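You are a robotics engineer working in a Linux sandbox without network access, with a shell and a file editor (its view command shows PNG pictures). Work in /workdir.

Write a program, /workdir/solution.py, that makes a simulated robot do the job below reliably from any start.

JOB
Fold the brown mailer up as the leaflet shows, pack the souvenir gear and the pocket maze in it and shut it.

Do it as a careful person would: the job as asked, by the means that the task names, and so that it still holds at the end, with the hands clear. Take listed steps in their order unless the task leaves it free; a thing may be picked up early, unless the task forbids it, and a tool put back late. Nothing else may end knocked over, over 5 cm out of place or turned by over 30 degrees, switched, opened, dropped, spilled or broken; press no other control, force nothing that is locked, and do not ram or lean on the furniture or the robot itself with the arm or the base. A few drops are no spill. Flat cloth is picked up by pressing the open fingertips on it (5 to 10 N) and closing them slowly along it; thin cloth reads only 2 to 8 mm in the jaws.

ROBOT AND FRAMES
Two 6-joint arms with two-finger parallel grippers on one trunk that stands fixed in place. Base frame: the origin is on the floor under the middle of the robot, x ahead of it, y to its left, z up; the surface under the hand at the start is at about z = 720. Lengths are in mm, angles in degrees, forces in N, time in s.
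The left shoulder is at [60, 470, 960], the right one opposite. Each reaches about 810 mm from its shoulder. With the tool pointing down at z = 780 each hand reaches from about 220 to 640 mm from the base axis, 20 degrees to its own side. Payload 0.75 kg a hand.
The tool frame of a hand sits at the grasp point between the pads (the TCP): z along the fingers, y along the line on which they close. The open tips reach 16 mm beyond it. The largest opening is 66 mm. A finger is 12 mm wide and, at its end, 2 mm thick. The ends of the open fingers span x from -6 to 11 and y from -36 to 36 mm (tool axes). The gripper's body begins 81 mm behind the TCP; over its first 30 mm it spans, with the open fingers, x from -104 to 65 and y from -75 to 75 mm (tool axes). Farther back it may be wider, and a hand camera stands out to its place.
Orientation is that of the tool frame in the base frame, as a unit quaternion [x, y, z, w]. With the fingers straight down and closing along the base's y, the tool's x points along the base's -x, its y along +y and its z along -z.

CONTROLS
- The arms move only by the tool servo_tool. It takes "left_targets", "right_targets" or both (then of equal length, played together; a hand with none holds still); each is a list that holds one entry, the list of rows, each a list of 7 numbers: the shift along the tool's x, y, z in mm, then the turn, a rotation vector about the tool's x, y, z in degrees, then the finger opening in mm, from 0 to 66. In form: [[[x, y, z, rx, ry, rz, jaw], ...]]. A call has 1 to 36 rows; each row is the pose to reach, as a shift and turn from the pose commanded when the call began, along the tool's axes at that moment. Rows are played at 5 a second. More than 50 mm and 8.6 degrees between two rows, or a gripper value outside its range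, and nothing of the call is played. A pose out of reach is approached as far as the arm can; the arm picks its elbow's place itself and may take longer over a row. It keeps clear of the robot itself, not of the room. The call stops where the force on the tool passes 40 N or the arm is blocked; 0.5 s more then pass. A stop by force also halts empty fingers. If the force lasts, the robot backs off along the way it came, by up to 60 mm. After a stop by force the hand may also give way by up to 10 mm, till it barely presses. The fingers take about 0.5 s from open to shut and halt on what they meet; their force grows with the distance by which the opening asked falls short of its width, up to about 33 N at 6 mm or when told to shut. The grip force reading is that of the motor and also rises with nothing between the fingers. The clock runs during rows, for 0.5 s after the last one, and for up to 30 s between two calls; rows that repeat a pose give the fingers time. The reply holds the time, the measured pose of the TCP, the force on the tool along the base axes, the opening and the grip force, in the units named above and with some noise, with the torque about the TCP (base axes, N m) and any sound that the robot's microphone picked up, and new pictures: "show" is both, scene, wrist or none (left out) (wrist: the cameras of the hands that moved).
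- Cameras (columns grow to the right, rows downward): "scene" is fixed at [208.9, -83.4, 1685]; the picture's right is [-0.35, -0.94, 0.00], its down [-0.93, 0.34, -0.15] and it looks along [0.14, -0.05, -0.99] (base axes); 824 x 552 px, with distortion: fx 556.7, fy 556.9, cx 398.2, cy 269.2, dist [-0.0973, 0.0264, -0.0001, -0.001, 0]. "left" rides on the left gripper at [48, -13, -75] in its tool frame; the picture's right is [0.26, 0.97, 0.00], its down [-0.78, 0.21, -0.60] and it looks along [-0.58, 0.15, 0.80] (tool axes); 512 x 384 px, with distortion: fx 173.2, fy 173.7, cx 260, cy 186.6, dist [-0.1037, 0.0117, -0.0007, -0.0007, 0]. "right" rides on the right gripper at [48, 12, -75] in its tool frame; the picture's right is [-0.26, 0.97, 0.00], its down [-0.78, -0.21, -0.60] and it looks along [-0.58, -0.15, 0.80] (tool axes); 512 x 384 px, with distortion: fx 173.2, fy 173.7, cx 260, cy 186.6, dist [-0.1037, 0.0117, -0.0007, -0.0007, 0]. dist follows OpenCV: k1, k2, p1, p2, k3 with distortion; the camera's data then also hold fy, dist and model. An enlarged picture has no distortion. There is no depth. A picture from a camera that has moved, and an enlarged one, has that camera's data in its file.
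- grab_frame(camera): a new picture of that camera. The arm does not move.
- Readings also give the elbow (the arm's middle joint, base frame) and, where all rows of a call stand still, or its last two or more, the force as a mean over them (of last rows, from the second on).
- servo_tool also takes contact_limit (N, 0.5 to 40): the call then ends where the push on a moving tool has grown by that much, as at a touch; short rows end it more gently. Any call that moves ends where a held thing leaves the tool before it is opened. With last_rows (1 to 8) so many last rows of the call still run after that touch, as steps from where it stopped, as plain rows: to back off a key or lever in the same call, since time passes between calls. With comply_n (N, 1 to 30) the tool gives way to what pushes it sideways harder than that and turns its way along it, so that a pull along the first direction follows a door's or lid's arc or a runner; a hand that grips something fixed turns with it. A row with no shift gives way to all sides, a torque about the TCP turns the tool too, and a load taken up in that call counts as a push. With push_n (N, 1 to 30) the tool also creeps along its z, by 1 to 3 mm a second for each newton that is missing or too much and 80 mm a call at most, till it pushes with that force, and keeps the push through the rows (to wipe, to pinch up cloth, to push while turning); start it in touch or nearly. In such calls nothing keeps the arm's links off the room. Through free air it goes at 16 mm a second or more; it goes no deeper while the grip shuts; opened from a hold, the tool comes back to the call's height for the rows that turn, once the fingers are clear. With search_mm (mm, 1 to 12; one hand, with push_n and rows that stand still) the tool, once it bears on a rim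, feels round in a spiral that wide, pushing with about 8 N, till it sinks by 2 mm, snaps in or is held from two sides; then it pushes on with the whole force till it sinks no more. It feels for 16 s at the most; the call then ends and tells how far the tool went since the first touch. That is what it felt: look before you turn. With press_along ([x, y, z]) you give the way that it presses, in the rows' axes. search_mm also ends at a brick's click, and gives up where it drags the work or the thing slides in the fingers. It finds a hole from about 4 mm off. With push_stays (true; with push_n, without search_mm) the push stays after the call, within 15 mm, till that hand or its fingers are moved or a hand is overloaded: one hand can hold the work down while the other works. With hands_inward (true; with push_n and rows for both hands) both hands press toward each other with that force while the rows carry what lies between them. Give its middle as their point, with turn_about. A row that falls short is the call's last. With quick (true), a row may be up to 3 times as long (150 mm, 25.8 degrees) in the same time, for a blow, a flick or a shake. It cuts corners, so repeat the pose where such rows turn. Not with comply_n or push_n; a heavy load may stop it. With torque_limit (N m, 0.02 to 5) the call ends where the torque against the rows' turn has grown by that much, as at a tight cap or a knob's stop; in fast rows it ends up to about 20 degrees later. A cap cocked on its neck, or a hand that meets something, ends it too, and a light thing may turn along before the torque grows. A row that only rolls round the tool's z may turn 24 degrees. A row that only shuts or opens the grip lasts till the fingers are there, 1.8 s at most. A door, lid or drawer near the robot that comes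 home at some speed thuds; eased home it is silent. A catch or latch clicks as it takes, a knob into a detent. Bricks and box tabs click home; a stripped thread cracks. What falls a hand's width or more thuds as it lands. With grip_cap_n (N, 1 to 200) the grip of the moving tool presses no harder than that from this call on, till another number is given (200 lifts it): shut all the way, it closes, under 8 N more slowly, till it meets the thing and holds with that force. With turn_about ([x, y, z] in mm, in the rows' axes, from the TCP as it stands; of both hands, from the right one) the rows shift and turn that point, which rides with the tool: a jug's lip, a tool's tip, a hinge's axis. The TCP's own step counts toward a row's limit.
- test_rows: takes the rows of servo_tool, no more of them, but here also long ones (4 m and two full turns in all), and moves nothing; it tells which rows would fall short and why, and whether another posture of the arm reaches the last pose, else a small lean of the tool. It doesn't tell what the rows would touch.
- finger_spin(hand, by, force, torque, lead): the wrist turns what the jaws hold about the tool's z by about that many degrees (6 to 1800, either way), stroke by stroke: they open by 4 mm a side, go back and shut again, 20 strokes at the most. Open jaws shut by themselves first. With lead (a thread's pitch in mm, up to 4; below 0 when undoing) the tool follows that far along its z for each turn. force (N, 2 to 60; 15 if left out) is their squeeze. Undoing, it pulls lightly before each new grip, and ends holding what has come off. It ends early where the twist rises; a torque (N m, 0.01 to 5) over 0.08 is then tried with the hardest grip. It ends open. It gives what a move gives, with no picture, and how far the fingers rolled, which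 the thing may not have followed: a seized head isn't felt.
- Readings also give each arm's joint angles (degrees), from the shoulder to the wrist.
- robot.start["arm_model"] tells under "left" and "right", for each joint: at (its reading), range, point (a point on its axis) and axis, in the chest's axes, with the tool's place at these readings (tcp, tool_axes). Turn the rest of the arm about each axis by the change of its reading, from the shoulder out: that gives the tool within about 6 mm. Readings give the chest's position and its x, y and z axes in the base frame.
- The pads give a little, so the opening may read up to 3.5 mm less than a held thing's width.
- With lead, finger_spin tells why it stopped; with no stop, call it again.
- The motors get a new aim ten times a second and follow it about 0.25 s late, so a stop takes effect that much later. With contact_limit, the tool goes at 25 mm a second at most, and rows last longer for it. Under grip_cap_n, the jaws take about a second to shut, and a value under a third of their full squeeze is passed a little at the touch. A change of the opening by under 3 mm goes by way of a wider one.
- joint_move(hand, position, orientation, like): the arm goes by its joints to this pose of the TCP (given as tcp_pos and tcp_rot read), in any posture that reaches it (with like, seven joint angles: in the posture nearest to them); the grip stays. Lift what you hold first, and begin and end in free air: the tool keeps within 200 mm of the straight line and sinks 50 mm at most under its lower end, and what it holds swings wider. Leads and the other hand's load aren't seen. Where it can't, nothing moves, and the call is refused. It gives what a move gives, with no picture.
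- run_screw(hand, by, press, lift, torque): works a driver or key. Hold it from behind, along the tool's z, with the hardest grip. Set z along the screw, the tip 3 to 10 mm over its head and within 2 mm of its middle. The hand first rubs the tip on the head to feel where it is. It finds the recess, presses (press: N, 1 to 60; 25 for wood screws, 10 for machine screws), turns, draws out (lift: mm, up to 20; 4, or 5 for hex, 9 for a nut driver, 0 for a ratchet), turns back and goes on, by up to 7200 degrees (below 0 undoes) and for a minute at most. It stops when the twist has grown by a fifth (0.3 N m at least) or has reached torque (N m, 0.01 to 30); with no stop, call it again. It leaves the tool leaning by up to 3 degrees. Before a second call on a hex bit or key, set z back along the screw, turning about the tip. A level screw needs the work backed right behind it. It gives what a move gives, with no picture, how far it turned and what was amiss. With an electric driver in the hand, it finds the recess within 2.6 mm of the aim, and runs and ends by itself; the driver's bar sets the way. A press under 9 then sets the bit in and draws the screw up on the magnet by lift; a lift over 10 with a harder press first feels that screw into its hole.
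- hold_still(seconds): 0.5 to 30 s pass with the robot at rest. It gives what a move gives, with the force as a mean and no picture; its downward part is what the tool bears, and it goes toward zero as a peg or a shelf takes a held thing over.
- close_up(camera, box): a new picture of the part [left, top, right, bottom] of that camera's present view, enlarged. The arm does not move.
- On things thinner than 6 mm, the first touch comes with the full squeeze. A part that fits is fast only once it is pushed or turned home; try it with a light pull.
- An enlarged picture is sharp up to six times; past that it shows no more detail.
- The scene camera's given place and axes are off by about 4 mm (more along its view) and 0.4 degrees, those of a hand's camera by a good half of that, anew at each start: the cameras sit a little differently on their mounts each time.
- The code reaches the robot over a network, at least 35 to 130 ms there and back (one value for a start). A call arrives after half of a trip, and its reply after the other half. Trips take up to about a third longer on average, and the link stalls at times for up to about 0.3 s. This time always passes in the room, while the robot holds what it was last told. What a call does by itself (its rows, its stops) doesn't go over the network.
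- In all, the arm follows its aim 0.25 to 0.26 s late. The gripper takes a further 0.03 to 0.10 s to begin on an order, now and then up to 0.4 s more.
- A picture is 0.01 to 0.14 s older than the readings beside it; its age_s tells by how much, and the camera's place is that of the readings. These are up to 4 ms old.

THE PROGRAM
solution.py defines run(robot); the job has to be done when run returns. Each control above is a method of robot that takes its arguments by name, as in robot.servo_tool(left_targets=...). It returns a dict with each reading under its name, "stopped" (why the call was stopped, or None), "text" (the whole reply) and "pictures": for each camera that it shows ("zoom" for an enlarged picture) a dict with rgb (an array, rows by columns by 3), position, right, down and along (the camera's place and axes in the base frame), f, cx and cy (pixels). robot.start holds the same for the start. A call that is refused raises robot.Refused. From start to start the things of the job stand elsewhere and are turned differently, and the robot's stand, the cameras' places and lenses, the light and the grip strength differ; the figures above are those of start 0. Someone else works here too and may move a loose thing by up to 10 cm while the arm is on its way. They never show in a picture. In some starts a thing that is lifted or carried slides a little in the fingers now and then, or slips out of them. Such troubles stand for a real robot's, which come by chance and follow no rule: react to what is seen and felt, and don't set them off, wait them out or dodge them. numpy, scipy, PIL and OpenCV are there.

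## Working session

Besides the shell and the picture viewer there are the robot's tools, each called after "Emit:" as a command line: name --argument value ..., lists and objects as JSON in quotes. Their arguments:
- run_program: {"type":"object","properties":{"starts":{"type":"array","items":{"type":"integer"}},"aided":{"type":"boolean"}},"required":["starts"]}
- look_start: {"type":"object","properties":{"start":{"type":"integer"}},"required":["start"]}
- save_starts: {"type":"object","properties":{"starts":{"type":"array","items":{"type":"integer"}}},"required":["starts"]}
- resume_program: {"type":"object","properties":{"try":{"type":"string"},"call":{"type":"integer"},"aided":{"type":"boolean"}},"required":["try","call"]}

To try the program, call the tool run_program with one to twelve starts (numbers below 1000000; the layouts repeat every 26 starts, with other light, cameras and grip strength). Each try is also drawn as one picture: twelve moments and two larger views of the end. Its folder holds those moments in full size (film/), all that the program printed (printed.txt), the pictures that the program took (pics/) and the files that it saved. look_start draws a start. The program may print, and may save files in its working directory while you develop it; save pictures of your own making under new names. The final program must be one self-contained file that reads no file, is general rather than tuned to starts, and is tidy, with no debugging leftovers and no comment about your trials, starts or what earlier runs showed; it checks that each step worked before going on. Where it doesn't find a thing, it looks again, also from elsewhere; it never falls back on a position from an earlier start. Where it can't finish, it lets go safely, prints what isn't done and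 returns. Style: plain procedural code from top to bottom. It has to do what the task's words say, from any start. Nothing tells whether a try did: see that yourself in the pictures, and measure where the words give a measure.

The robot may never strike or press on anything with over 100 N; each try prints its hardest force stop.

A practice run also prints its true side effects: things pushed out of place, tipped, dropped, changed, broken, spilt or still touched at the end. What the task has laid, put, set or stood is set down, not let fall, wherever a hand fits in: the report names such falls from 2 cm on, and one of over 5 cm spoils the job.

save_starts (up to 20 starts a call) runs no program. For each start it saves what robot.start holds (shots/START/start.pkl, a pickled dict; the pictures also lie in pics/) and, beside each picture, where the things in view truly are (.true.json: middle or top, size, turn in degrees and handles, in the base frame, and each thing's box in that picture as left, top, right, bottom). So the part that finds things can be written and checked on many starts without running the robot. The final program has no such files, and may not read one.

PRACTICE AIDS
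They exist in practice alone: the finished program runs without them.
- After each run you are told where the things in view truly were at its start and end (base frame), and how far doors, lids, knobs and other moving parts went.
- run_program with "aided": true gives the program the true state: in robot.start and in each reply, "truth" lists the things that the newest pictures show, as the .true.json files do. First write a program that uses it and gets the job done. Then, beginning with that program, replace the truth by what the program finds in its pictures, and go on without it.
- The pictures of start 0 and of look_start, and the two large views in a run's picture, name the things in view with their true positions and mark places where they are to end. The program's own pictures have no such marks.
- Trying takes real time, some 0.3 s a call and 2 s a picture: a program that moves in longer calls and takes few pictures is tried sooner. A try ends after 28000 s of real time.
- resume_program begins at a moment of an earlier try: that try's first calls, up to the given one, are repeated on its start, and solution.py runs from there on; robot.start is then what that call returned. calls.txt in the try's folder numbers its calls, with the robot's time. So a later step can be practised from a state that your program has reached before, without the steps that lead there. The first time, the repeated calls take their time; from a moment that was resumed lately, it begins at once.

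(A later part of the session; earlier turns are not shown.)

```bash
cd /workdir; cat dev/main.py; cat dev/act.py
```

```text
# ---------------------------------------------------------------- the job

def fold_walls():
    step(lay_out, lambda: lies_at("left", FLAT_PLACE), "the blank could not be laid out", 7)
    step(lambda: park([S["box"]]), lambda: all(parked(name) for name in ITEMS), "the gear and the maze could not be set aside")
    mark("laid out")  #D
    step(pry_wing, lambda: stands("left", "left wing", 14, 8), "the wing could not be lifted")
    step(lift_back, lambda: stands("left", "back", 50, 30, {"left wing": 3}), "the back wall could not be lifted")
    step(centre, lambda: lies_at("left", WORK_PLACE), "the mailer could not be moved")
    mark("centred")  #D
    for h in HANDS[::-1]:
        step(lambda: pry_side(h), lambda: stands(h, f"{h} inner", 13, 7), f"the {h} side could not be lifted")
    step(pry_front, lambda: stands("left", "front", 13, 8), "the front wall could not be lifted")
    mark("pried")  #D
    step(raise_front, lambda: stands("left", "front", 83, 72, {"back": 3}), "the front wall does not stand")
    step(raise_back, lambda: stands("left", "back", 86, 70, {"front": 8}), "the back wall does not stand")
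    mark("walls")  #D
    for h in HANDS:
        step(lambda: fold_ears(h), lambda: ears_in(h), f"the {h} ears are not folded")
    mark("ears")  #D
    for h in HANDS:
        step(lambda: raise_side(h), lambda: stands(h, f"{h} outer", 42, 25, {"back": 4}), f"the {h} outer wall could not be raised")
    mark("raised")  #D
    for h in HANDS[::-1]:
        step(lambda: close_side(h), lambda: side_closed(h) and S["clicks"] >= 2, f"the {h} wall's tabs are not in their slots")
        mark("closed")  #D


def pack_things():
    step(slide_box, lambda: lies_at("right", PACK_PLACE), "the box could not be moved")
    for name in sorted(ITEMS, key=lambda name: np.linalg.norm(S["items"][name] - PARKING[1])):
        step(lambda: pack(name), lambda: lies_inside(name), f"the {name} is not in the box", 6)
    mark("packed")  #D


def shut():
    step(fold_tuck, lambda: stands("right", "tuck", 69, 50, {"back": 3}), "the tuck flap is not folded")
    for again in range(3):
        if again:
            step(open_lid, lid_open, "the lid could not be opened for a new attempt")
        for h in HANDS[::-1]:
            if fold(f"{h} wing") < 70:
                step(lambda: fold_wing(h), lambda: wing_square(h), f"the {h} wing is not folded")
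        mark("wings")  #D
        step(crease_lid, lambda: stands("left", "lid", 27, 8, {"back": 5}), "the lid could not be bent")
        mark("creased")  #D
        if fold("left wing") > 70:
            attempt(tuck_in)
            if 66 < lid_angle() < 81:
                step(press_lid, lambda: lid_angle() >= 81, "the lid does not stay down")
            if fold("lid") >= 81:
                return
    raise Failed("the lid does not stay shut")


def run(robot):
    begin(robot)
    steps = [("fold the mailer", fold_walls), ("pack the gear and the maze", pack_things), ("shut the mailer", shut)]
    try:
        get_bearings()
        for name in ITEMS:
            find_item(name)
        while steps:
            steps[0][1]()
            steps.pop(0)
        print("Done.")
    except (Failed, robot.Refused) as failure:
        print(f"Stopped: {failure}. Not done:", "; ".join(what for what, _ in steps))
    clear_hands()
    truth("end", ("scene",)); mark("end")  #D


# ---------------------------------------------------------------- basic acts

def lifted(T, up=0.0, back=0.0):
    return pose([0, 0, up]) @ T @ pose([0, 0, -back])


def sided(h, point):
    return np.array(point) * [1, SIDE[h], 1]


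def width(h):
    return S["now"][h + "_grip_width"]


def grip(h, jaw, newtons=200):
    """Moves the fingers alone."""
    S["jaw"][h] = jaw
    call("servo_tool", **{h + "_targets": [[[0] * 6 + [jaw]] * 5]}, grip_cap_n=newtons)


def rest(h):
    """Takes a hand to its own side, high above the table."""
    T = pose([320, -300 * SIDE[h], 920], rx(15 * SIDE[h]) @ DOWN)
    if gap(S["aim"][h], T)[0] > 1:
        swing(h, T)
        jump(h, T)


def clear_hands():
    """Sets down what is held, lets go and takes both hands away, the one that holds the mailer last."""
    for h in sorted(HANDS, key=lambda h: -S["load"][h][0][2]):
        try:
            if S["jaw"][h] == 0 and holds(h):
                move(h, lifted(S["aim"][h], TABLE + 24 - S["aim"][h][2, 3]), step=5, contact_limit=12)
            bear(h, 0)
            grip(h, min(66, width(h) + 24))
            up = lifted(S["aim"][h], 50, 30)
            if up[2, 3] < 940 and reachable(h, up):
                move(h, up, step=15)
            rest(h)
        except (Failed, S["robot"].Refused) as trouble:
            print(f"The {h} hand is not back at rest: {trouble}")
    S["holder"] = None


def attempt(act):
    try:
        act()
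    except (Failed, S["robot"].Refused) as trouble:
        print(f"The step broke off: {trouble}")
        clear_hands()


def step(act, done, what, tries=4):
    """Does a step of the job till a look shows it done."""
    for _ in range(tries):
        attempt(act)
        if done():
            return
    raise Failed(what)


POSTS = (((150, -20, 150), lean(20, 0, -90)), ((190, -70, 190), lean(25, 0, -75)), ((200, 0, 110), lean(30, 0, -90)))


def survey(h, doubts=(), options=({},), posts=POSTS):
    """Looks at the whole mailer from the hand's side, and from elsewhere if it is not made out. Returns the view."""
    for place, R in posts:
        T = at(h, place, R)
        if reachable(h, T, 5):
            swing(h, T, jaw=66, rest=1)
            view = observe(h, doubts, options)
            if view:
                tr("survey")  #D
                return view
    raise Failed("the mailer was not made out")


def hover(h, over, jaw, doubts=()):
    """Takes the hand to a pose over the mailer and looks from there, till the mailer is where it was expected."""
    for _ in range(4):
        T = over()
        swing(h, T, jaw=jaw, rest=1)
        learn(h)
        if not observe(h, doubts):
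            move(h, lifted(T, 60))
            survey(h, doubts)
        elif gap(T, over())[0] < 15:
            return
    raise Failed("the mailer was not made out")


def lean_on(h, down, inward=0.0):
    """Makes the fingertips press down, and toward the mailer's middle, in the moves that follow."""
    S["load"][h] = (S["box"][:3, :3] @ [-SIDE[h] * inward, 0, -down], TIP)


def press(h, T, newtons, jaw=0, inward=0.0):
    """Sets the fingertips on the card and leans on it."""
    swing(h, lifted(T, 25, 50), jaw=jaw)
    move(h, lifted(T, 9))
    learn(h)
    move(h, T, step=3)
    lean_on(h, newtons, inward)
    move(h, T)
    err(h, "press")  #D
    if gap(tool(h), T)[0] > 10:
        raise Failed(f"the {h} hand found no hold")


def unpress(h):
    bear(h, 0)
    move(h, [lifted(S["aim"][h], 10), lifted(S["aim"][h], 25, 50)], step=15)


def glide(goal):
    """The mailer's poses on its way to this one."""
    distance, angle = gap(S["box"], goal)
    n = int(np.ceil(max(distance / 8, angle / 3, 2)))
    return [blend(S["box"], goal, i / n) for i in range(n + 1)]


def drag_path(h, goal, places, least_lean):
    """The way of a fingertip that rides with the mailer to this pose, set on the best of these places; None if out of reach."""
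    choices = []
    for rank, (u, v) in enumerate(places):
        tips = [apply(box, [u * SIDE[h], v, CARD]) for box in glide(goal)]
        for out in range(least_lean, 50, 5):
            R = rx(out * SIDE[h]) @ DOWN
            path = [pose(tip - R @ TIP, R) for tip in tips]
            ease = min(14, *(leeway(h, lifted(T, up)) for T in path for up in (0, 60)))
            under = [tips[0][:2] - [0, SIDE[h] * out * k] for k in (0, 0.5, 1, 1.5, 2, 2.5)]
            space = min(55, *(np.linalg.norm(item - p) for item in S["items"].values() for p in under))
            if ease > 8:
                choices.append((3 * space + 5 * ease - out - rank, path))
    return max(choices, key=lambda choice: choice[0])[1] if choices else None


def drag(goal, places, least_lean):
    """Slides the mailer to this pose under a fingertip of each hand; if only one reaches it, that one brings it nearer."""
    paths = {h: drag_path(h, goal, places, least_lean) for h in HANDS}
    if None in paths.values():
        goal = pose([min(S["box"][0, 3], 345), goal[1, 3], TABLE], S["box"][:3, :3])
        paths = {h: drag_path(h, goal, places, least_lean) for h in HANDS if paths[h]}
    if not paths or None in paths.values():
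        raise Failed("the mailer is out of reach")
    ways = {h: path[-1][:3, 3] - path[0][:3, 3] for h, path in paths.items()}
    longest = max(np.linalg.norm(way) for way in ways.values())
    newtons = {h: 7 + (7 * np.linalg.norm(way) - 4 * way[0]) / longest for h, way in ways.items()}
    for h, path in paths.items():
        press(h, path[0], newtons[h])
    for h, way in ways.items():
        S["load"][h] = (newtons[h] * (0.35 * unit(way) - [0, 0, 1]), TIP)
    play({h: path[1:] for h, path in paths.items()})
    truth("drag"); [err(h) for h in paths]  #D
    for h in paths:
        bear(h, 0)
    for h in paths:
        unpress(h)
    S["box"] = goal


def pry(h, pivot, way, span, roll):
    """Lifts a flat flap: one fingertip holds the card down beside the crease, the other grips the flap's edge, and the hand rolls."""
    upright = lean(0, 0, 90 * way[1])
    side = np.sign(upright[:2, 1] @ way)
    wide = min(66.0, span + 5)
    level = -np.degrees(CARD / wide) - 0.2
    tip = sided(h, (2.5, -side * wide / 2, 16))

    def rolled(angle, jaw, height=CARD):
        return at(h, [*pivot, height], turn([way[1] * angle, -way[0] * angle, 0]) @ upright, (2.5, -side * jaw / 2, 16))

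    swing(h, rolled(level, wide, 100), jaw=wide)
    hover(h, lambda: rolled(level, wide, 45), wide)
    move(h, rolled(level, wide, 9), step=12)
    settle(h)
    move(h, rolled(level, wide), step=3)
    bear(h, 22, tip)
    move(h, rolled(level, span), jaw=span - 15, grip_cap_n=7, rest=3)
    st(h, "shut")  #D
    bear(h, 24, tip, -3 * S["box"][:3, :2] @ [way[0] * SIDE[h], way[1]])
    move(h, rolled(level + 0.7, span), grip_cap_n=13, rest=1)
    play({h: [rolled(a, span - 2) for a in np.r_[np.arange(level + 1.3, 1, 0.6), np.arange(1.5, roll + 0.1, 1.5)]]})
    st(h, "rolled")  #D
    play({h: [rolled(a, span - 2) for a in np.linspace(roll - 3, 0.45 * roll, 6)]})
    S["load"][h] = (np.array([0, 0, -8.0]), tip)
    move(h, rolled(0.45 * roll, wide), jaw=wide, grip_cap_n=200, rest=1)
    bear(h, 0)
    move(h, [lifted(S["aim"][h], 0, 15), lifted(S["aim"][h], 70, 15)], step=12)


# ---------------------------------------------------------------- the gear and the maze

ITEMS = ("souvenir gear", "pocket maze")
PARKING = np.array([[522.0, -68], [490, -130]])
RELAYS = np.array([[400.0, -110], [470, -10], [380, 0], [310, -120]])


def find_item(name):
    """Looks with the scene camera, then with the right hand's from several places."""
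    for h in HANDS:
        rest(h)
    for place in (None, (270, -130, 880), (420, -130, 870), (300, -260, 880), (360, -30, 900)):
        if place is not None:
            swing("right", pose(place, DOWN), jaw=66, rest=1)
        middle = spot(rough_view("scene") if place is None else snapshot("right"), name, S["items"].get(name))
        if middle is not None:
            S["items"][name] = middle
            print("found", name, middle, place)  #D
            return
    raise Failed(f"the {name} was not found")


def gripping(place, R):
    """The pose that grips a thing lying at this place with the hand in this attitude."""
    return pose([*place, TABLE + 8 + 4 * np.hypot(R[0, 2], R[1, 2])] - R @ TIP, R)


def attitude(h, place, pitch, other):
    """How easily the hand grips at this place when it leans by this much, and the best way for it to face."""
    options = []
    for off in (0, 15, -15, 30, -30, 50, -50, -70):
        R = rz(np.degrees(np.arctan2(place[1] + 470 * SIDE[h], place[0] - 60)) + SIDE[h] * off) @ ry(-pitch) @ DOWN
        T = gripping(place, R)
        beside_other = np.linalg.norm(apply(T, [[2, 36, 12], [2, -36, 12]])[:, :2] - other, axis=1).min() - 32
        ease = min(16, leeway(h, T), leeway(h, lifted(T, 25)), beside_other)
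        if ease > 0:
            ease = min(ease, off_platform(h, T) - 4, room(h, lifted(T, 18)) - 4, room(h, lifted(T, 15, 70)) - 4)
        options.append((ease - abs(off) / 30 - abs(pitch) / 20 - (h == "left") if ease > 0 else -99, R))
        if ease == 16:
            break
    return max(options, key=lambda option: option[0])


def next_leg(name, goal):
    """The hand, its two attitudes and the place for the next stretch of a thing's way: the goal, or a relay if that is easier."""
    other = S["items"][ITEMS[name == ITEMS[0]]]

    def attitudes(place):
        return {(h, pitch): attitude(h, place, pitch, other) for h in HANDS for pitch in range(-32, 53, 4)}

    def easiest(first, last):
        key = max(first, key=lambda key: min(first[key][0], last[key][0]))
        return min(first[key][0], last[key][0]), key[0], first[key][1], last[key][1]

    here, there = attitudes(S["items"][name]), attitudes(goal)
    legs = [(*easiest(here, there), goal)]
    for relay in RELAYS if legs[0][0] < 5 else ():
        if min(np.linalg.norm(relay - place) for place in S["items"].values()) > 70:
            between = attitudes(relay)
            ease, *leg = easiest(here, between)
            legs.append((min(ease, easiest(between, there)[0]) - 2, *leg, relay))
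    ease, *leg = max(legs, key=lambda leg: leg[0])
    print("leg", name, [round(leg[0], 1) for leg in legs])  #D
    if ease < -50:
        raise Failed(f"the {name} lies out of reach")
    return leg


def holds(h):
    return 45 < width(h) < 61


def pick(h, name, R):
    """Takes the gear or the maze just off the table. False if it lay elsewhere or was not gripped."""
    place = S["items"][name]
    rest(OTHER[h])
    swing(h, lifted(gripping(place, R), 15, 70), jaw=66, rest=1)
    learn(h)
    middle = spot(snapshot(h), name, place)
    print("pick", name, h, R[:, 2] * 10, place, middle, S.get("true", {}).get(name, {}).get("centre"))  #D
    if middle is None:
        find_item(name)
        return False
    S["items"][name] = middle
    T = gripping(middle, R)
    if np.linalg.norm(middle - place) > 12 or not reachable(h, lifted(T, 22)) or not reachable(h, T):
        return False
    move(h, lifted(T, 12, 10), step=15)
    settle(h)
    move(h, T, step=6, contact_limit=24)
    if gap(tool(h), T)[0] < 7:
        grip(h, 0)
    st(h, "gripped")  #D
    if holds(h):
        move(h, lifted(T, 18), step=8)
    if not holds(h):
        let_go(h)
    return holds(h)


def let_go(h):
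    grip(h, 66)
    move(h, [lifted(S["aim"][h], 12, 10), lifted(S["aim"][h], 15, 70)], rest=1)


def carry(name, goal):
    """Carries the gear or the maze to this place, as low over the table as the mailer allows, and sets it down."""
    for _ in range(8):
        if np.linalg.norm(S["items"][name] - goal) < 9:
            return
        h, first, last, place = next_leg(name, goal)
        if not pick(h, name, first):
            continue
        A, B = gripping(S["items"][name], first), gripping(place, last)
        ways = [[lifted(A, up), *spaced(lifted(A, up), [lifted(B, up)], 20), lifted(B, 18)] for up in (18, 45, 90, 170)]
        move(h, max(ways, key=lambda way: min(12, *(room(h, T) if reachable(h, T) else -1 for T in way))), step=20)
        if holds(h):
            move(h, lifted(B, -1), step=6)
            S["items"][name] = place
        let_go(h)
        middle = spot(snapshot(h), name, place)
        print("carried", name, middle)  #D
        if middle is None:
            find_item(name)
        else:
            S["items"][name] = middle
    raise Failed(f"the {name} could not be moved")


def room_beside(place, boxes):
    """How far a place lies from the flat blank at any of these poses."""
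    return min(-cv2.pointPolygonTest(np.float32(panel[3]), apply(inv(box), [*place, TABLE])[:2].tolist(), True)
               for box in boxes for panel in PANELS.values())


def parked(name):
    return min(np.linalg.norm(S["items"][name] - place) for place in PARKING) < 9


def park(boxes):
    """Sets the gear and the maze down behind the right side, at places that the blank at these poses leaves free."""
    for _ in ITEMS:
        moves = [(np.linalg.norm(S["items"][name] - place), name, place) for name, other in (ITEMS, ITEMS[::-1]) for place in PARKING
                 if not parked(name) and np.linalg.norm(S["items"][other] - place) > 60 and room_beside(place, boxes) > 32]
        if moves:
            _, name, place = min(moves, key=lambda m: m[0])
            carry(name, place)
```

```bash
cd /workdir; cat dev/core.py; cat dev/model.py
```

```text
import re

import cv2
import numpy as np
from scipy.optimize import least_squares
from scipy.spatial.transform import Rotation

S = {}
HANDS = ("left", "right")
SIDE = {"left": -1, "right": 1}
OTHER = {"left": "right", "right": "left"}
TABLE = 720.0
TIP = (2.5, 0, 16)


class Failed(Exception):
    pass


# ---------------------------------------------------------------- poses

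def sin(a):
    return np.sin(np.radians(a))


def cos(a):
    return np.cos(np.radians(a))


def rx(a):
    c, s = cos(a), sin(a)
    return np.array([[1, 0, 0], [0, c, -s], [0, s, c]])


def ry(a):
    c, s = cos(a), sin(a)
    return np.array([[c, 0, s], [0, 1, 0], [-s, 0, c]])


def rz(a):
    c, s = cos(a), sin(a)
    return np.array([[c, -s, 0], [s, c, 0], [0, 0, 1]])


def pose(p, R=np.eye(3)):
    T = np.eye(4)
    T[:3, :3] = R
    T[:3, 3] = p
    return T


def inv(T):
    return pose(-T[:3, :3].T @ T[:3, 3], T[:3, :3].T)


def apply(T, P):
    return np.asarray(P, float) @ T[:3, :3].T + T[:3, 3]


def rotvec(R):
    return np.degrees(cv2.Rodrigues(np.ascontiguousarray(R))[0].ravel())


def turn(v):
    return cv2.Rodrigues(np.radians(np.asarray(v, float)))[0]


def nudge(x):
    return pose(x[:3], turn(x[3:6]))


def unit(v):
    v = np.asarray(v, float)
    return v / np.linalg.norm(v)


def axes(z, y):
    z = unit(z)
    y = unit(np.asarray(y, float) - z * (np.asarray(y, float) @ z))
    return np.stack([np.cross(y, z), y, z], 1)


def blend(A, B, f):
    return pose(A[:3, 3] + (B[:3, 3] - A[:3, 3]) * f, A[:3, :3] @ turn(rotvec(A[:3, :3].T @ B[:3, :3]) * f))


def gap(A, B):
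    return np.linalg.norm(A[:3, 3] - B[:3, 3]), np.linalg.norm(rotvec(A[:3, :3].T @ B[:3, :3]))


# ---------------------------------------------------------------- arm model

FLANGE = ry(90)
WRIST = 199.7
LOW = np.array([-170, -100, 12, -168, 3, -168])
HIGH = np.array([170, 68, 172, 168, 121, 168])
GIVE = np.array([0.14, 0.26, 0.14, 0.5, 0.4, 0.5])


def chain(h, q):
    s = SIDE[h]
    shoulder = np.array([60, -470.0 * s, 960])
    R1 = rz(s * q[0])
    R2 = R1 @ ry(q[1])
    R3 = R2 @ ry(q[2] - 90)
    R4 = R3 @ rx(s * q[3])
    R5 = R4 @ ry(q[4])
    R6 = R5 @ rx(s * q[5])
    elbow = shoulder + R2 @ [60, 0, 300]
    wrist = elbow + R3[:, 0] * 300
    points = np.array([shoulder, shoulder, elbow, wrist, wrist, wrist])
    pins = np.array([s * R1[:, 2], R2[:, 1], R3[:, 1], s * R4[:, 0], R5[:, 1], s * R6[:, 0]])
    return pose(wrist + R6[:, 0] * WRIST, R6 @ FLANGE), points, pins


def forward(h, q):
    return chain(h, q)[0]


def solve(h, T):
    """Joint angles for a tool pose; None if it is out of reach."""
    s = SIDE[h]
    w = T[:3, 3] - WRIST * T[:3, 2] - [60, -470.0 * s, 960]
    r, upper = np.hypot(w[0], w[1]), np.hypot(60, 300)
    d = np.hypot(r, w[2])
    if not 60 < d < upper + 298:
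        return None
    q1 = np.degrees(np.arctan2(w[1], w[0]))
    lean = np.degrees(np.arctan2(r, w[2]) - np.arccos((upper ** 2 + d * d - 300 ** 2) / (2 * upper * d)))
    q2 = lean - np.degrees(np.arctan2(60, 300))
    q3 = (np.degrees(np.arctan2(r - upper * sin(lean), w[2] - upper * cos(lean))) - q2) % 360
    W = (rz(q1) @ ry(q2 + q3 - 90)).T @ T[:3, :3] @ FLANGE.T
    q4, q5, q6 = np.arctan2(W[1, 0], -W[2, 0]), np.arccos(np.clip(W[0, 0], -1, 1)), np.arctan2(W[0, 1], W[0, 2])
    return np.r_[s * q1, q2, q3, np.degrees([s * q4, q5, s * q6])]


def leeway(h, T):
    """How far the joints lie from their ends at this pose."""
    q = solve(h, T)
    return -99.0 if q is None else float(min((q - LOW).min(), (HIGH - q).min()))


def reachable(h, T, margin=0.0):
    return leeway(h, T) > margin


def lead(h, q, way, load):
    """How far each joint's command has to lie off its angle to move it that way: friction, sag and a push downward."""
    T, points, pins = chain(h, q)

    def torque(centre, force, n=6):
        return (np.cross((centre - points) * 1e-3, force) * pins).sum(1) * (np.arange(6) < n)

    g = np.array([0, 0, -9.81])
    weight = (torque((points[1] + points[2]) / 2, 0.8 * g, 2) + torque(0.4 * points[2] + 0.6 * points[3], 0.9 * g, 3)
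              + torque(points[3] + 90 * T[:3, 2] - 15 * T[:3, 0], g))
    push = torque(apply(T, load[1]), load[0])
    friction = np.array([0.135, 0.42, 0.235, 0.17, 0.25, 0.22])
    friction += (np.abs(weight) + np.abs(weight - push)) / 2 * [0, 0.085, 0.064, 0.05, 0.2, 0]
    sag = np.array([0.02, -0.38, -0.08, 0, -0.05, 0]) - weight * [0, 0.12, 0.057, 0.9, 0.37, 0.5]
    trim = S["trim"][h]
    return sag + GIVE * push + trim.mean(0) + way * (friction + (trim[0] - trim[1]) / 2)


# ---------------------------------------------------------------- moving

def call(name, **args):
    reply = getattr(S["robot"], name)(**args)
    S["now"].update({k: v for k, v in reply.items() if k != "pictures"})
    S["clicks"] += sum(line.count("click") for line in reply["text"].splitlines() if line.startswith("heard"))
    return reply


def reading(h):
    return pose(S["now"][h + "_tcp_pos"], Rotation.from_quat(S["now"][h + "_tcp_rot"]).as_matrix())


def joints(h):
    q = np.delete(np.array(S["now"][h + "_joint angles"], float), 2)
    T, points, pins = chain(h, q)
    J = np.cross(pins, T[:3, 3] - points).T * np.pi / 180
    return q + J.T @ np.linalg.solve(J @ J.T + 2 * np.eye(3), reading(h)[:3, 3] - T[:3, 3])


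def tool(h):
    """Where the tool truly is, by the calibrated joints."""
    return forward(h, joints(h) + S["offset"][h])


def fix_command(h, C):
    """Gives the arm this commanded pose outright."""
    call("joint_move", hand=h, position=C[:3, 3].tolist(), orientation=Rotation.from_matrix(C[:3, :3]).as_quat().tolist(),
         like=np.insert(solve(h, C), 2, 0).tolist())
    S["command"][h] = C


def jump(h, T):
    """Free move by the joints, after which the commanded pose is known exactly."""
    q = solve(h, T) - S["offset"][h]
    fix_command(h, forward(h, q))
    S["aim"][h], S["way"][h], S["goal"][h] = T, np.zeros(6), q


def stay(h):
    """After a stop: the hand is to remain where it has got to, without pressing."""
    S["load"][h] = (np.zeros(3), TIP)
    S["aim"][h], S["way"][h], S["goal"][h] = tool(h), np.zeros(6), joints(h)
    fix_command(h, forward(h, joints(h) + lead(h, joints(h), np.zeros(6), S["load"][h])))


def spaced(first, poses, step, twist=7.0):
    out = []
    for T in poses:
        d, a = gap(first, T)
        n = max(1, int(np.ceil(max(d / step, a / twist) - 1e-6)))
        out += [blend(first, T, (i + 1) / n) for i in range(n)]
        first = T
    return out


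def commands(h, path):
    """Commanded poses that take the arm truly along the path; also the joints and ways they end in."""
    q, way, out, load = joints(h), S["way"][h].copy(), [], S["load"][h]
    if np.any(load[0]) and S["goal"].get(h) is not None:
        q = S["goal"][h]
    for T in path:
        if not reachable(h, T):
            raise Failed(f"a pose is out of the {h} hand's reach")
        goal = solve(h, T) - S["offset"][h]
        if np.abs(goal - q).max() > 60:
            raise Failed(f"the {h} wrist would have to flip")
        moved = np.abs(goal - q) > 0.04
        new = np.where(moved, np.sign(goal - q), way)
        out.append([])
        if new[1] != way[1] and np.abs(goal - q)[:3].max() < 1.5:
            out[-1].append(forward(h, q + lead(h, q, new * 0.8, load)))
        q, way = np.where(moved, goal, q), new
        out[-1].append(forward(h, goal + lead(h, goal, way, load)))
    return out, q, way


def play(paths, jaws=None, rest=0, **options):
    """Runs the hands along their paths, a pose a row. Any stop but a touch that was asked for ends the step."""
    n = max(len(p) for p in paths.values()) + rest
    plans, openings = {}, {}
    for h, path in paths.items():
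        jaw = (jaws or {}).get(h, S["jaw"][h])
        openings[h] = [jaw] * n if np.isscalar(jaw) else list(jaw) + [jaw[-1]] * (n - len(jaw))
        plans[h], S["goal"][h], S["way"][h] = commands(h, list(path) + [path[-1]] * (n - len(path)))
        S["aim"][h] = path[-1]
    rows = {h: [] for h in paths}
    last = {h: S["command"][h] for h in paths}
    for k in range(n):
        for i in range(-max(len(plans[h][k]) for h in paths), 0):
            nxt = {h: plans[h][k][i] if -i <= len(plans[h][k]) else last[h] for h in paths}
            parts = max(int(np.ceil(max(d / 48, a / 8.3, 0.1))) for d, a in (gap(last[h], nxt[h]) for h in paths))
            for h in paths:
                rows[h] += [(blend(last[h], nxt[h], (j + 1) / parts), openings[h][k]) for j in range(parts)]
            last = nxt
    done = 0
    while done < len(next(iter(rows.values()))):
        args = dict(options)
        for h in paths:
            shifts = [(inv(S["command"][h]) @ T, jaw) for T, jaw in rows[h][done:done + 36]]
            args[h + "_targets"] = [[[*D[:3, 3].tolist(), *rotvec(D[:3, :3]).tolist(), float(jaw)] for D, jaw in shifts]]
            S["command"][h], S["jaw"][h] = rows[h][done:done + 36][-1]
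        reply = call("servo_tool", **args)
        stopped = reply["stopped"] or ("a row fell short" if "short by" in reply["text"] else None)
        if not stopped:
            done += 36
            continue
        print("stopped:", S["n"], stopped)  #D
        row = re.search(r"row (\d+)", stopped)
        if not row or "left the tool" not in stopped:
            for h in paths:
                stay(h)
            if "contact_limit" in options:
                return
            raise Failed(stopped)
        done += min(int(row.group(1)), len(shifts))
        for h in paths:
            fix_command(h, rows[h][done - 1][0])


def move(h, poses, jaw=None, step=30.0, **options):
    poses = [poses] if isinstance(poses, np.ndarray) else poses
    play({h: spaced(S["aim"][h], poses, step)}, None if jaw is None else {h: jaw}, **options)


def arc(h, poses):
    """The way through these poses by the joints, so that the wrist never has to flip."""
    angles, path = [solve(h, T) for T in poses], []
    for a, b in zip(angles, angles[1:]):
        n = int(np.abs((b - a) / [4, 4, 5, 7, 7, 8]).max()) + 1
        path += [forward(h, a + (b - a) * (i + 1) / n) for i in range(n)]
    return path


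def swing(h, T, jaw=None, **options):
    """Through free air; over the mailer or out to the side where the straight way would graze it."""
    if not reachable(h, T):
        raise Failed(f"a pose is out of the {h} hand's reach")
    A, wide, ways = S["aim"][h], S["jaw"][h] if jaw is None else jaw, []
    enough = min(25, room(h, A, wide) - 2, room(h, T, wide) - 2)
    for out, up in ((0, 0), (0, 40), (50, 30), (0, 90), (70, 80), (0, 140), (130, 120)):
        vias = [pose([0, -SIDE[h] * out, up]) @ E for E in (A, T) if up]
        path = arc(h, [A, *(E for E in vias if reachable(h, E, 3)), T])
        ways.append((min(enough, *(room(h, E, wide) for E in path)), path))
        if ways[-1][0] == enough:
            break
    if len(ways) > 1: print("detour", h, [round(w[0]) for w in ways], round(enough))  #D
    move(h, max(ways, key=lambda way: way[0])[1], jaw, 45, **options)


def bear(h, newtons, point=TIP, aside=(0, 0, 0)):
    """Makes the hand press down, and aside, with that point of it from now on."""
    S["load"][h] = (np.array([0, 0, -newtons]) + aside, point)
    play({h: [S["aim"][h]]})


def learn(h, gain=0.6):
    """After a move in free air: trims the leads by what the joints missed."""
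    miss = np.clip(S["goal"][h] - joints(h), -0.5, 0.5) * gain
    for row, sign in ((0, 1), (1, -1)):
        S["trim"][h][row] += np.where(S["way"][h] == sign, miss, 0.4 * miss)
    S["trim"][h] = np.clip(S["trim"][h], -0.8, 0.8)


def settle(h, within=0.8, tries=3):
    for _ in range(tries):
        learn(h)
        if gap(tool(h), S["aim"][h])[0] < within:
            return
        play({h: [S["aim"][h]]})


def begin(robot):
    S.update(robot=robot, now={k: v for k, v in robot.start.items() if k != "pictures"}, folds={}, items={}, holder=None, clicks=0, goal={})
    S["command"] = {h: reading(h) for h in HANDS}
    S["aim"] = {h: reading(h) for h in HANDS}
    S["way"] = {h: np.zeros(6) for h in HANDS}
    S["offset"] = {h: np.zeros(6) for h in HANDS}
    S["trim"] = {h: np.zeros((2, 6)) for h in HANDS}
    S["jaw"] = {h: 66.0 for h in HANDS}
    S["load"] = {h: (np.zeros(3), TIP) for h in HANDS}


# ---------------------------------------------------------------- the mailer
# Its frame: origin under the middle of the floor, u to the right, v toward the lid, w up.

CARD = 2.4


def both_sides(half):
    return half + [(-u, v) for u, v in half[::-1]]


def both_ends(half):
    return half + [(u, -v) for u, v in half[::-1]]


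# name: parent, the way it points when flat, where its crease lies along that way, outline
PANELS = {
    "floor": (None, (0, 0), 0, both_sides([(88.3, -52.4), (88.3, 52.4)])),
    "front": ("floor", (0, -1), 52.4, both_sides([(5.5, -102.3), (9.5, -106.3), (11, -111.8), (85.8, -111.8), (85.8, -52.4)])),
    "back": ("floor", (0, 1), 52.4, both_sides([(85.8, 52.4), (85.8, 111.4)])),
    "lid": ("back", (0, 1), 111.4, both_sides([(78, 111.4), (78, 213)])),
    "tuck": ("lid", (0, 1), 213, both_sides([(72.5, 213), (72.5, 244.5), (70.9, 252.7), (66.2, 259.7), (59.2, 264.4), (51, 266)])),
}
EAR = [(85, 55.5), (128.8, 55.5), (133.1, 59.8), (133.1, 94), (108, 108.3), (85, 109.7)]
SIDE_PANELS = {
    "front ear": ("front", 85, [(u, -v) for u, v in EAR[::-1]]),
    "back ear": ("back", 85, EAR),
    "wing": ("lid", 77, [(77, 114.1), (85, 115.1), (93, 118.4), (102, 124.6), (110.7, 133.6), (120.2, 146), (127, 157.5),
                         (127, 188.6), (77, 207.2)]),
    "outer": ("floor", 88.3, both_ends([(88.3, -54.3), (147.4, -54.3)])),
    "top": ("outer", 147.4, both_ends([(147.4, -50.2), (154.1, -50.2)])),
    "inner": ("top", 154.1, both_ends([(154.1, -50.2), (210.6, -47), (210.6, -38), (213.9, -35.4), (213.9, -19.6), (210.6, -17)])),
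}
for hand, sign in SIDE.items():
    for part, (parent, crease, outline) in SIDE_PANELS.items():
        PANELS[f"{hand} {part}"] = (parent if parent in PANELS else f"{hand} {parent}", (sign, 0), crease,
                                    [(sign * u, v) for u, v in outline[::sign]])


def placed(name, folds):
    """Takes a panel's points from the flat blank to where they are with the creases at these angles."""
    parent, way, crease, _ = PANELS[name]
    if parent is None:
        return np.eye(4)
    pin = np.array([way[0] * crease, way[1] * crease, CARD / 2])
    R = turn(np.array([way[1], -way[0], 0.0]) * folds.get(name, 0.0))
    return placed(parent, folds) @ pose(pin - R @ pin, R)


def frames_of(box, folds):
    return {name: box @ placed(name, folds) for name in PANELS}


def distance_map(outline):
    outside = cv2.fillPoly(np.ones((600, 600), np.uint8), [np.round((np.array(outline) + 300) * 16).astype(np.int32)], 0, shift=4)
    return cv2.distanceTransform(outside, cv2.DIST_L2, 5)


def block(*ranges, step=15):
    return np.stack(np.meshgrid(*(np.linspace(a, b, int(np.ceil((b - a) / step)) + 1) for a, b in ranges)), -1).reshape(-1, 3)


BESIDE = {name: distance_map(panel[3]) for name, panel in PANELS.items()}
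BODY = np.vstack([block((-20, 20), (-75, 75), (-101, -76)), block((-113, -62), (-24, 24), (-138, -100)),
                  block((20, 64), (-24, 24), (-96, -73)), block((-30, 30), (-30, 30), (-215, -100))])
FINGER = np.vstack([block((-4 - d / 3, 9 + d / 3), (0.1 * d, min(2 + 0.4 * d, 27)), (16 - d, 16 - d)) for d in range(0, 80, 13)])


def hand_points(T, jaw):
    finger = FINGER + [0, jaw / 2, 0]
    return apply(T, np.vstack([BODY, finger, finger * [1, -1, 1]]))


def off_platform(h, T, jaw=66.0):
    """How far the hand at this pose keeps from the robot's platform, as the robot reckons it from its motors."""
    q = solve(h, T)
    points = hand_points(T if q is None else forward(h, q - S["offset"][h]), jaw)
    return float(np.maximum(points[:, 0] - 178, points[:, 2] - 856).min())


def room(h, T, jaw=66.0):
    """How far the hand at this pose keeps from the mailer and from the robot's platform."""
    if "box" not in S:
        return 99.0
    points, least = hand_points(T, jaw), off_platform(h, T, jaw)
    for name, F in frames_of(S["box"], S["folds"]).items():
        P = apply(inv(F), points)
        cells = np.clip(np.round(P[:, :2] + 300), 0, 599).astype(int)
        least = min(least, np.hypot(BESIDE[name][cells[:, 1], cells[:, 0]], P[:, 2] - CARD / 2).min())
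    return float(least)


UPRIGHT = axes([0, 0, -1], [-1, 0, 0])


def lean(out=0.0, fore=0.0, spin=0.0):
    """A hand's attitude over the mailer's right half: leaning to the right, leaning to the robot, turned about itself."""
    return ry(out) @ rx(fore) @ UPRIGHT @ rz(spin)


def at(h, place, R, point=TIP):
    """The tool pose that puts this point of the hand at a place of the mailer; mirrored for the left hand."""
    T = pose(np.asarray(place, float) - R @ point, R)
    return S["box"] @ np.diag([SIDE[h], 1, 1, 1]) @ T @ np.diag([1, SIDE[h], 1, 1])
```

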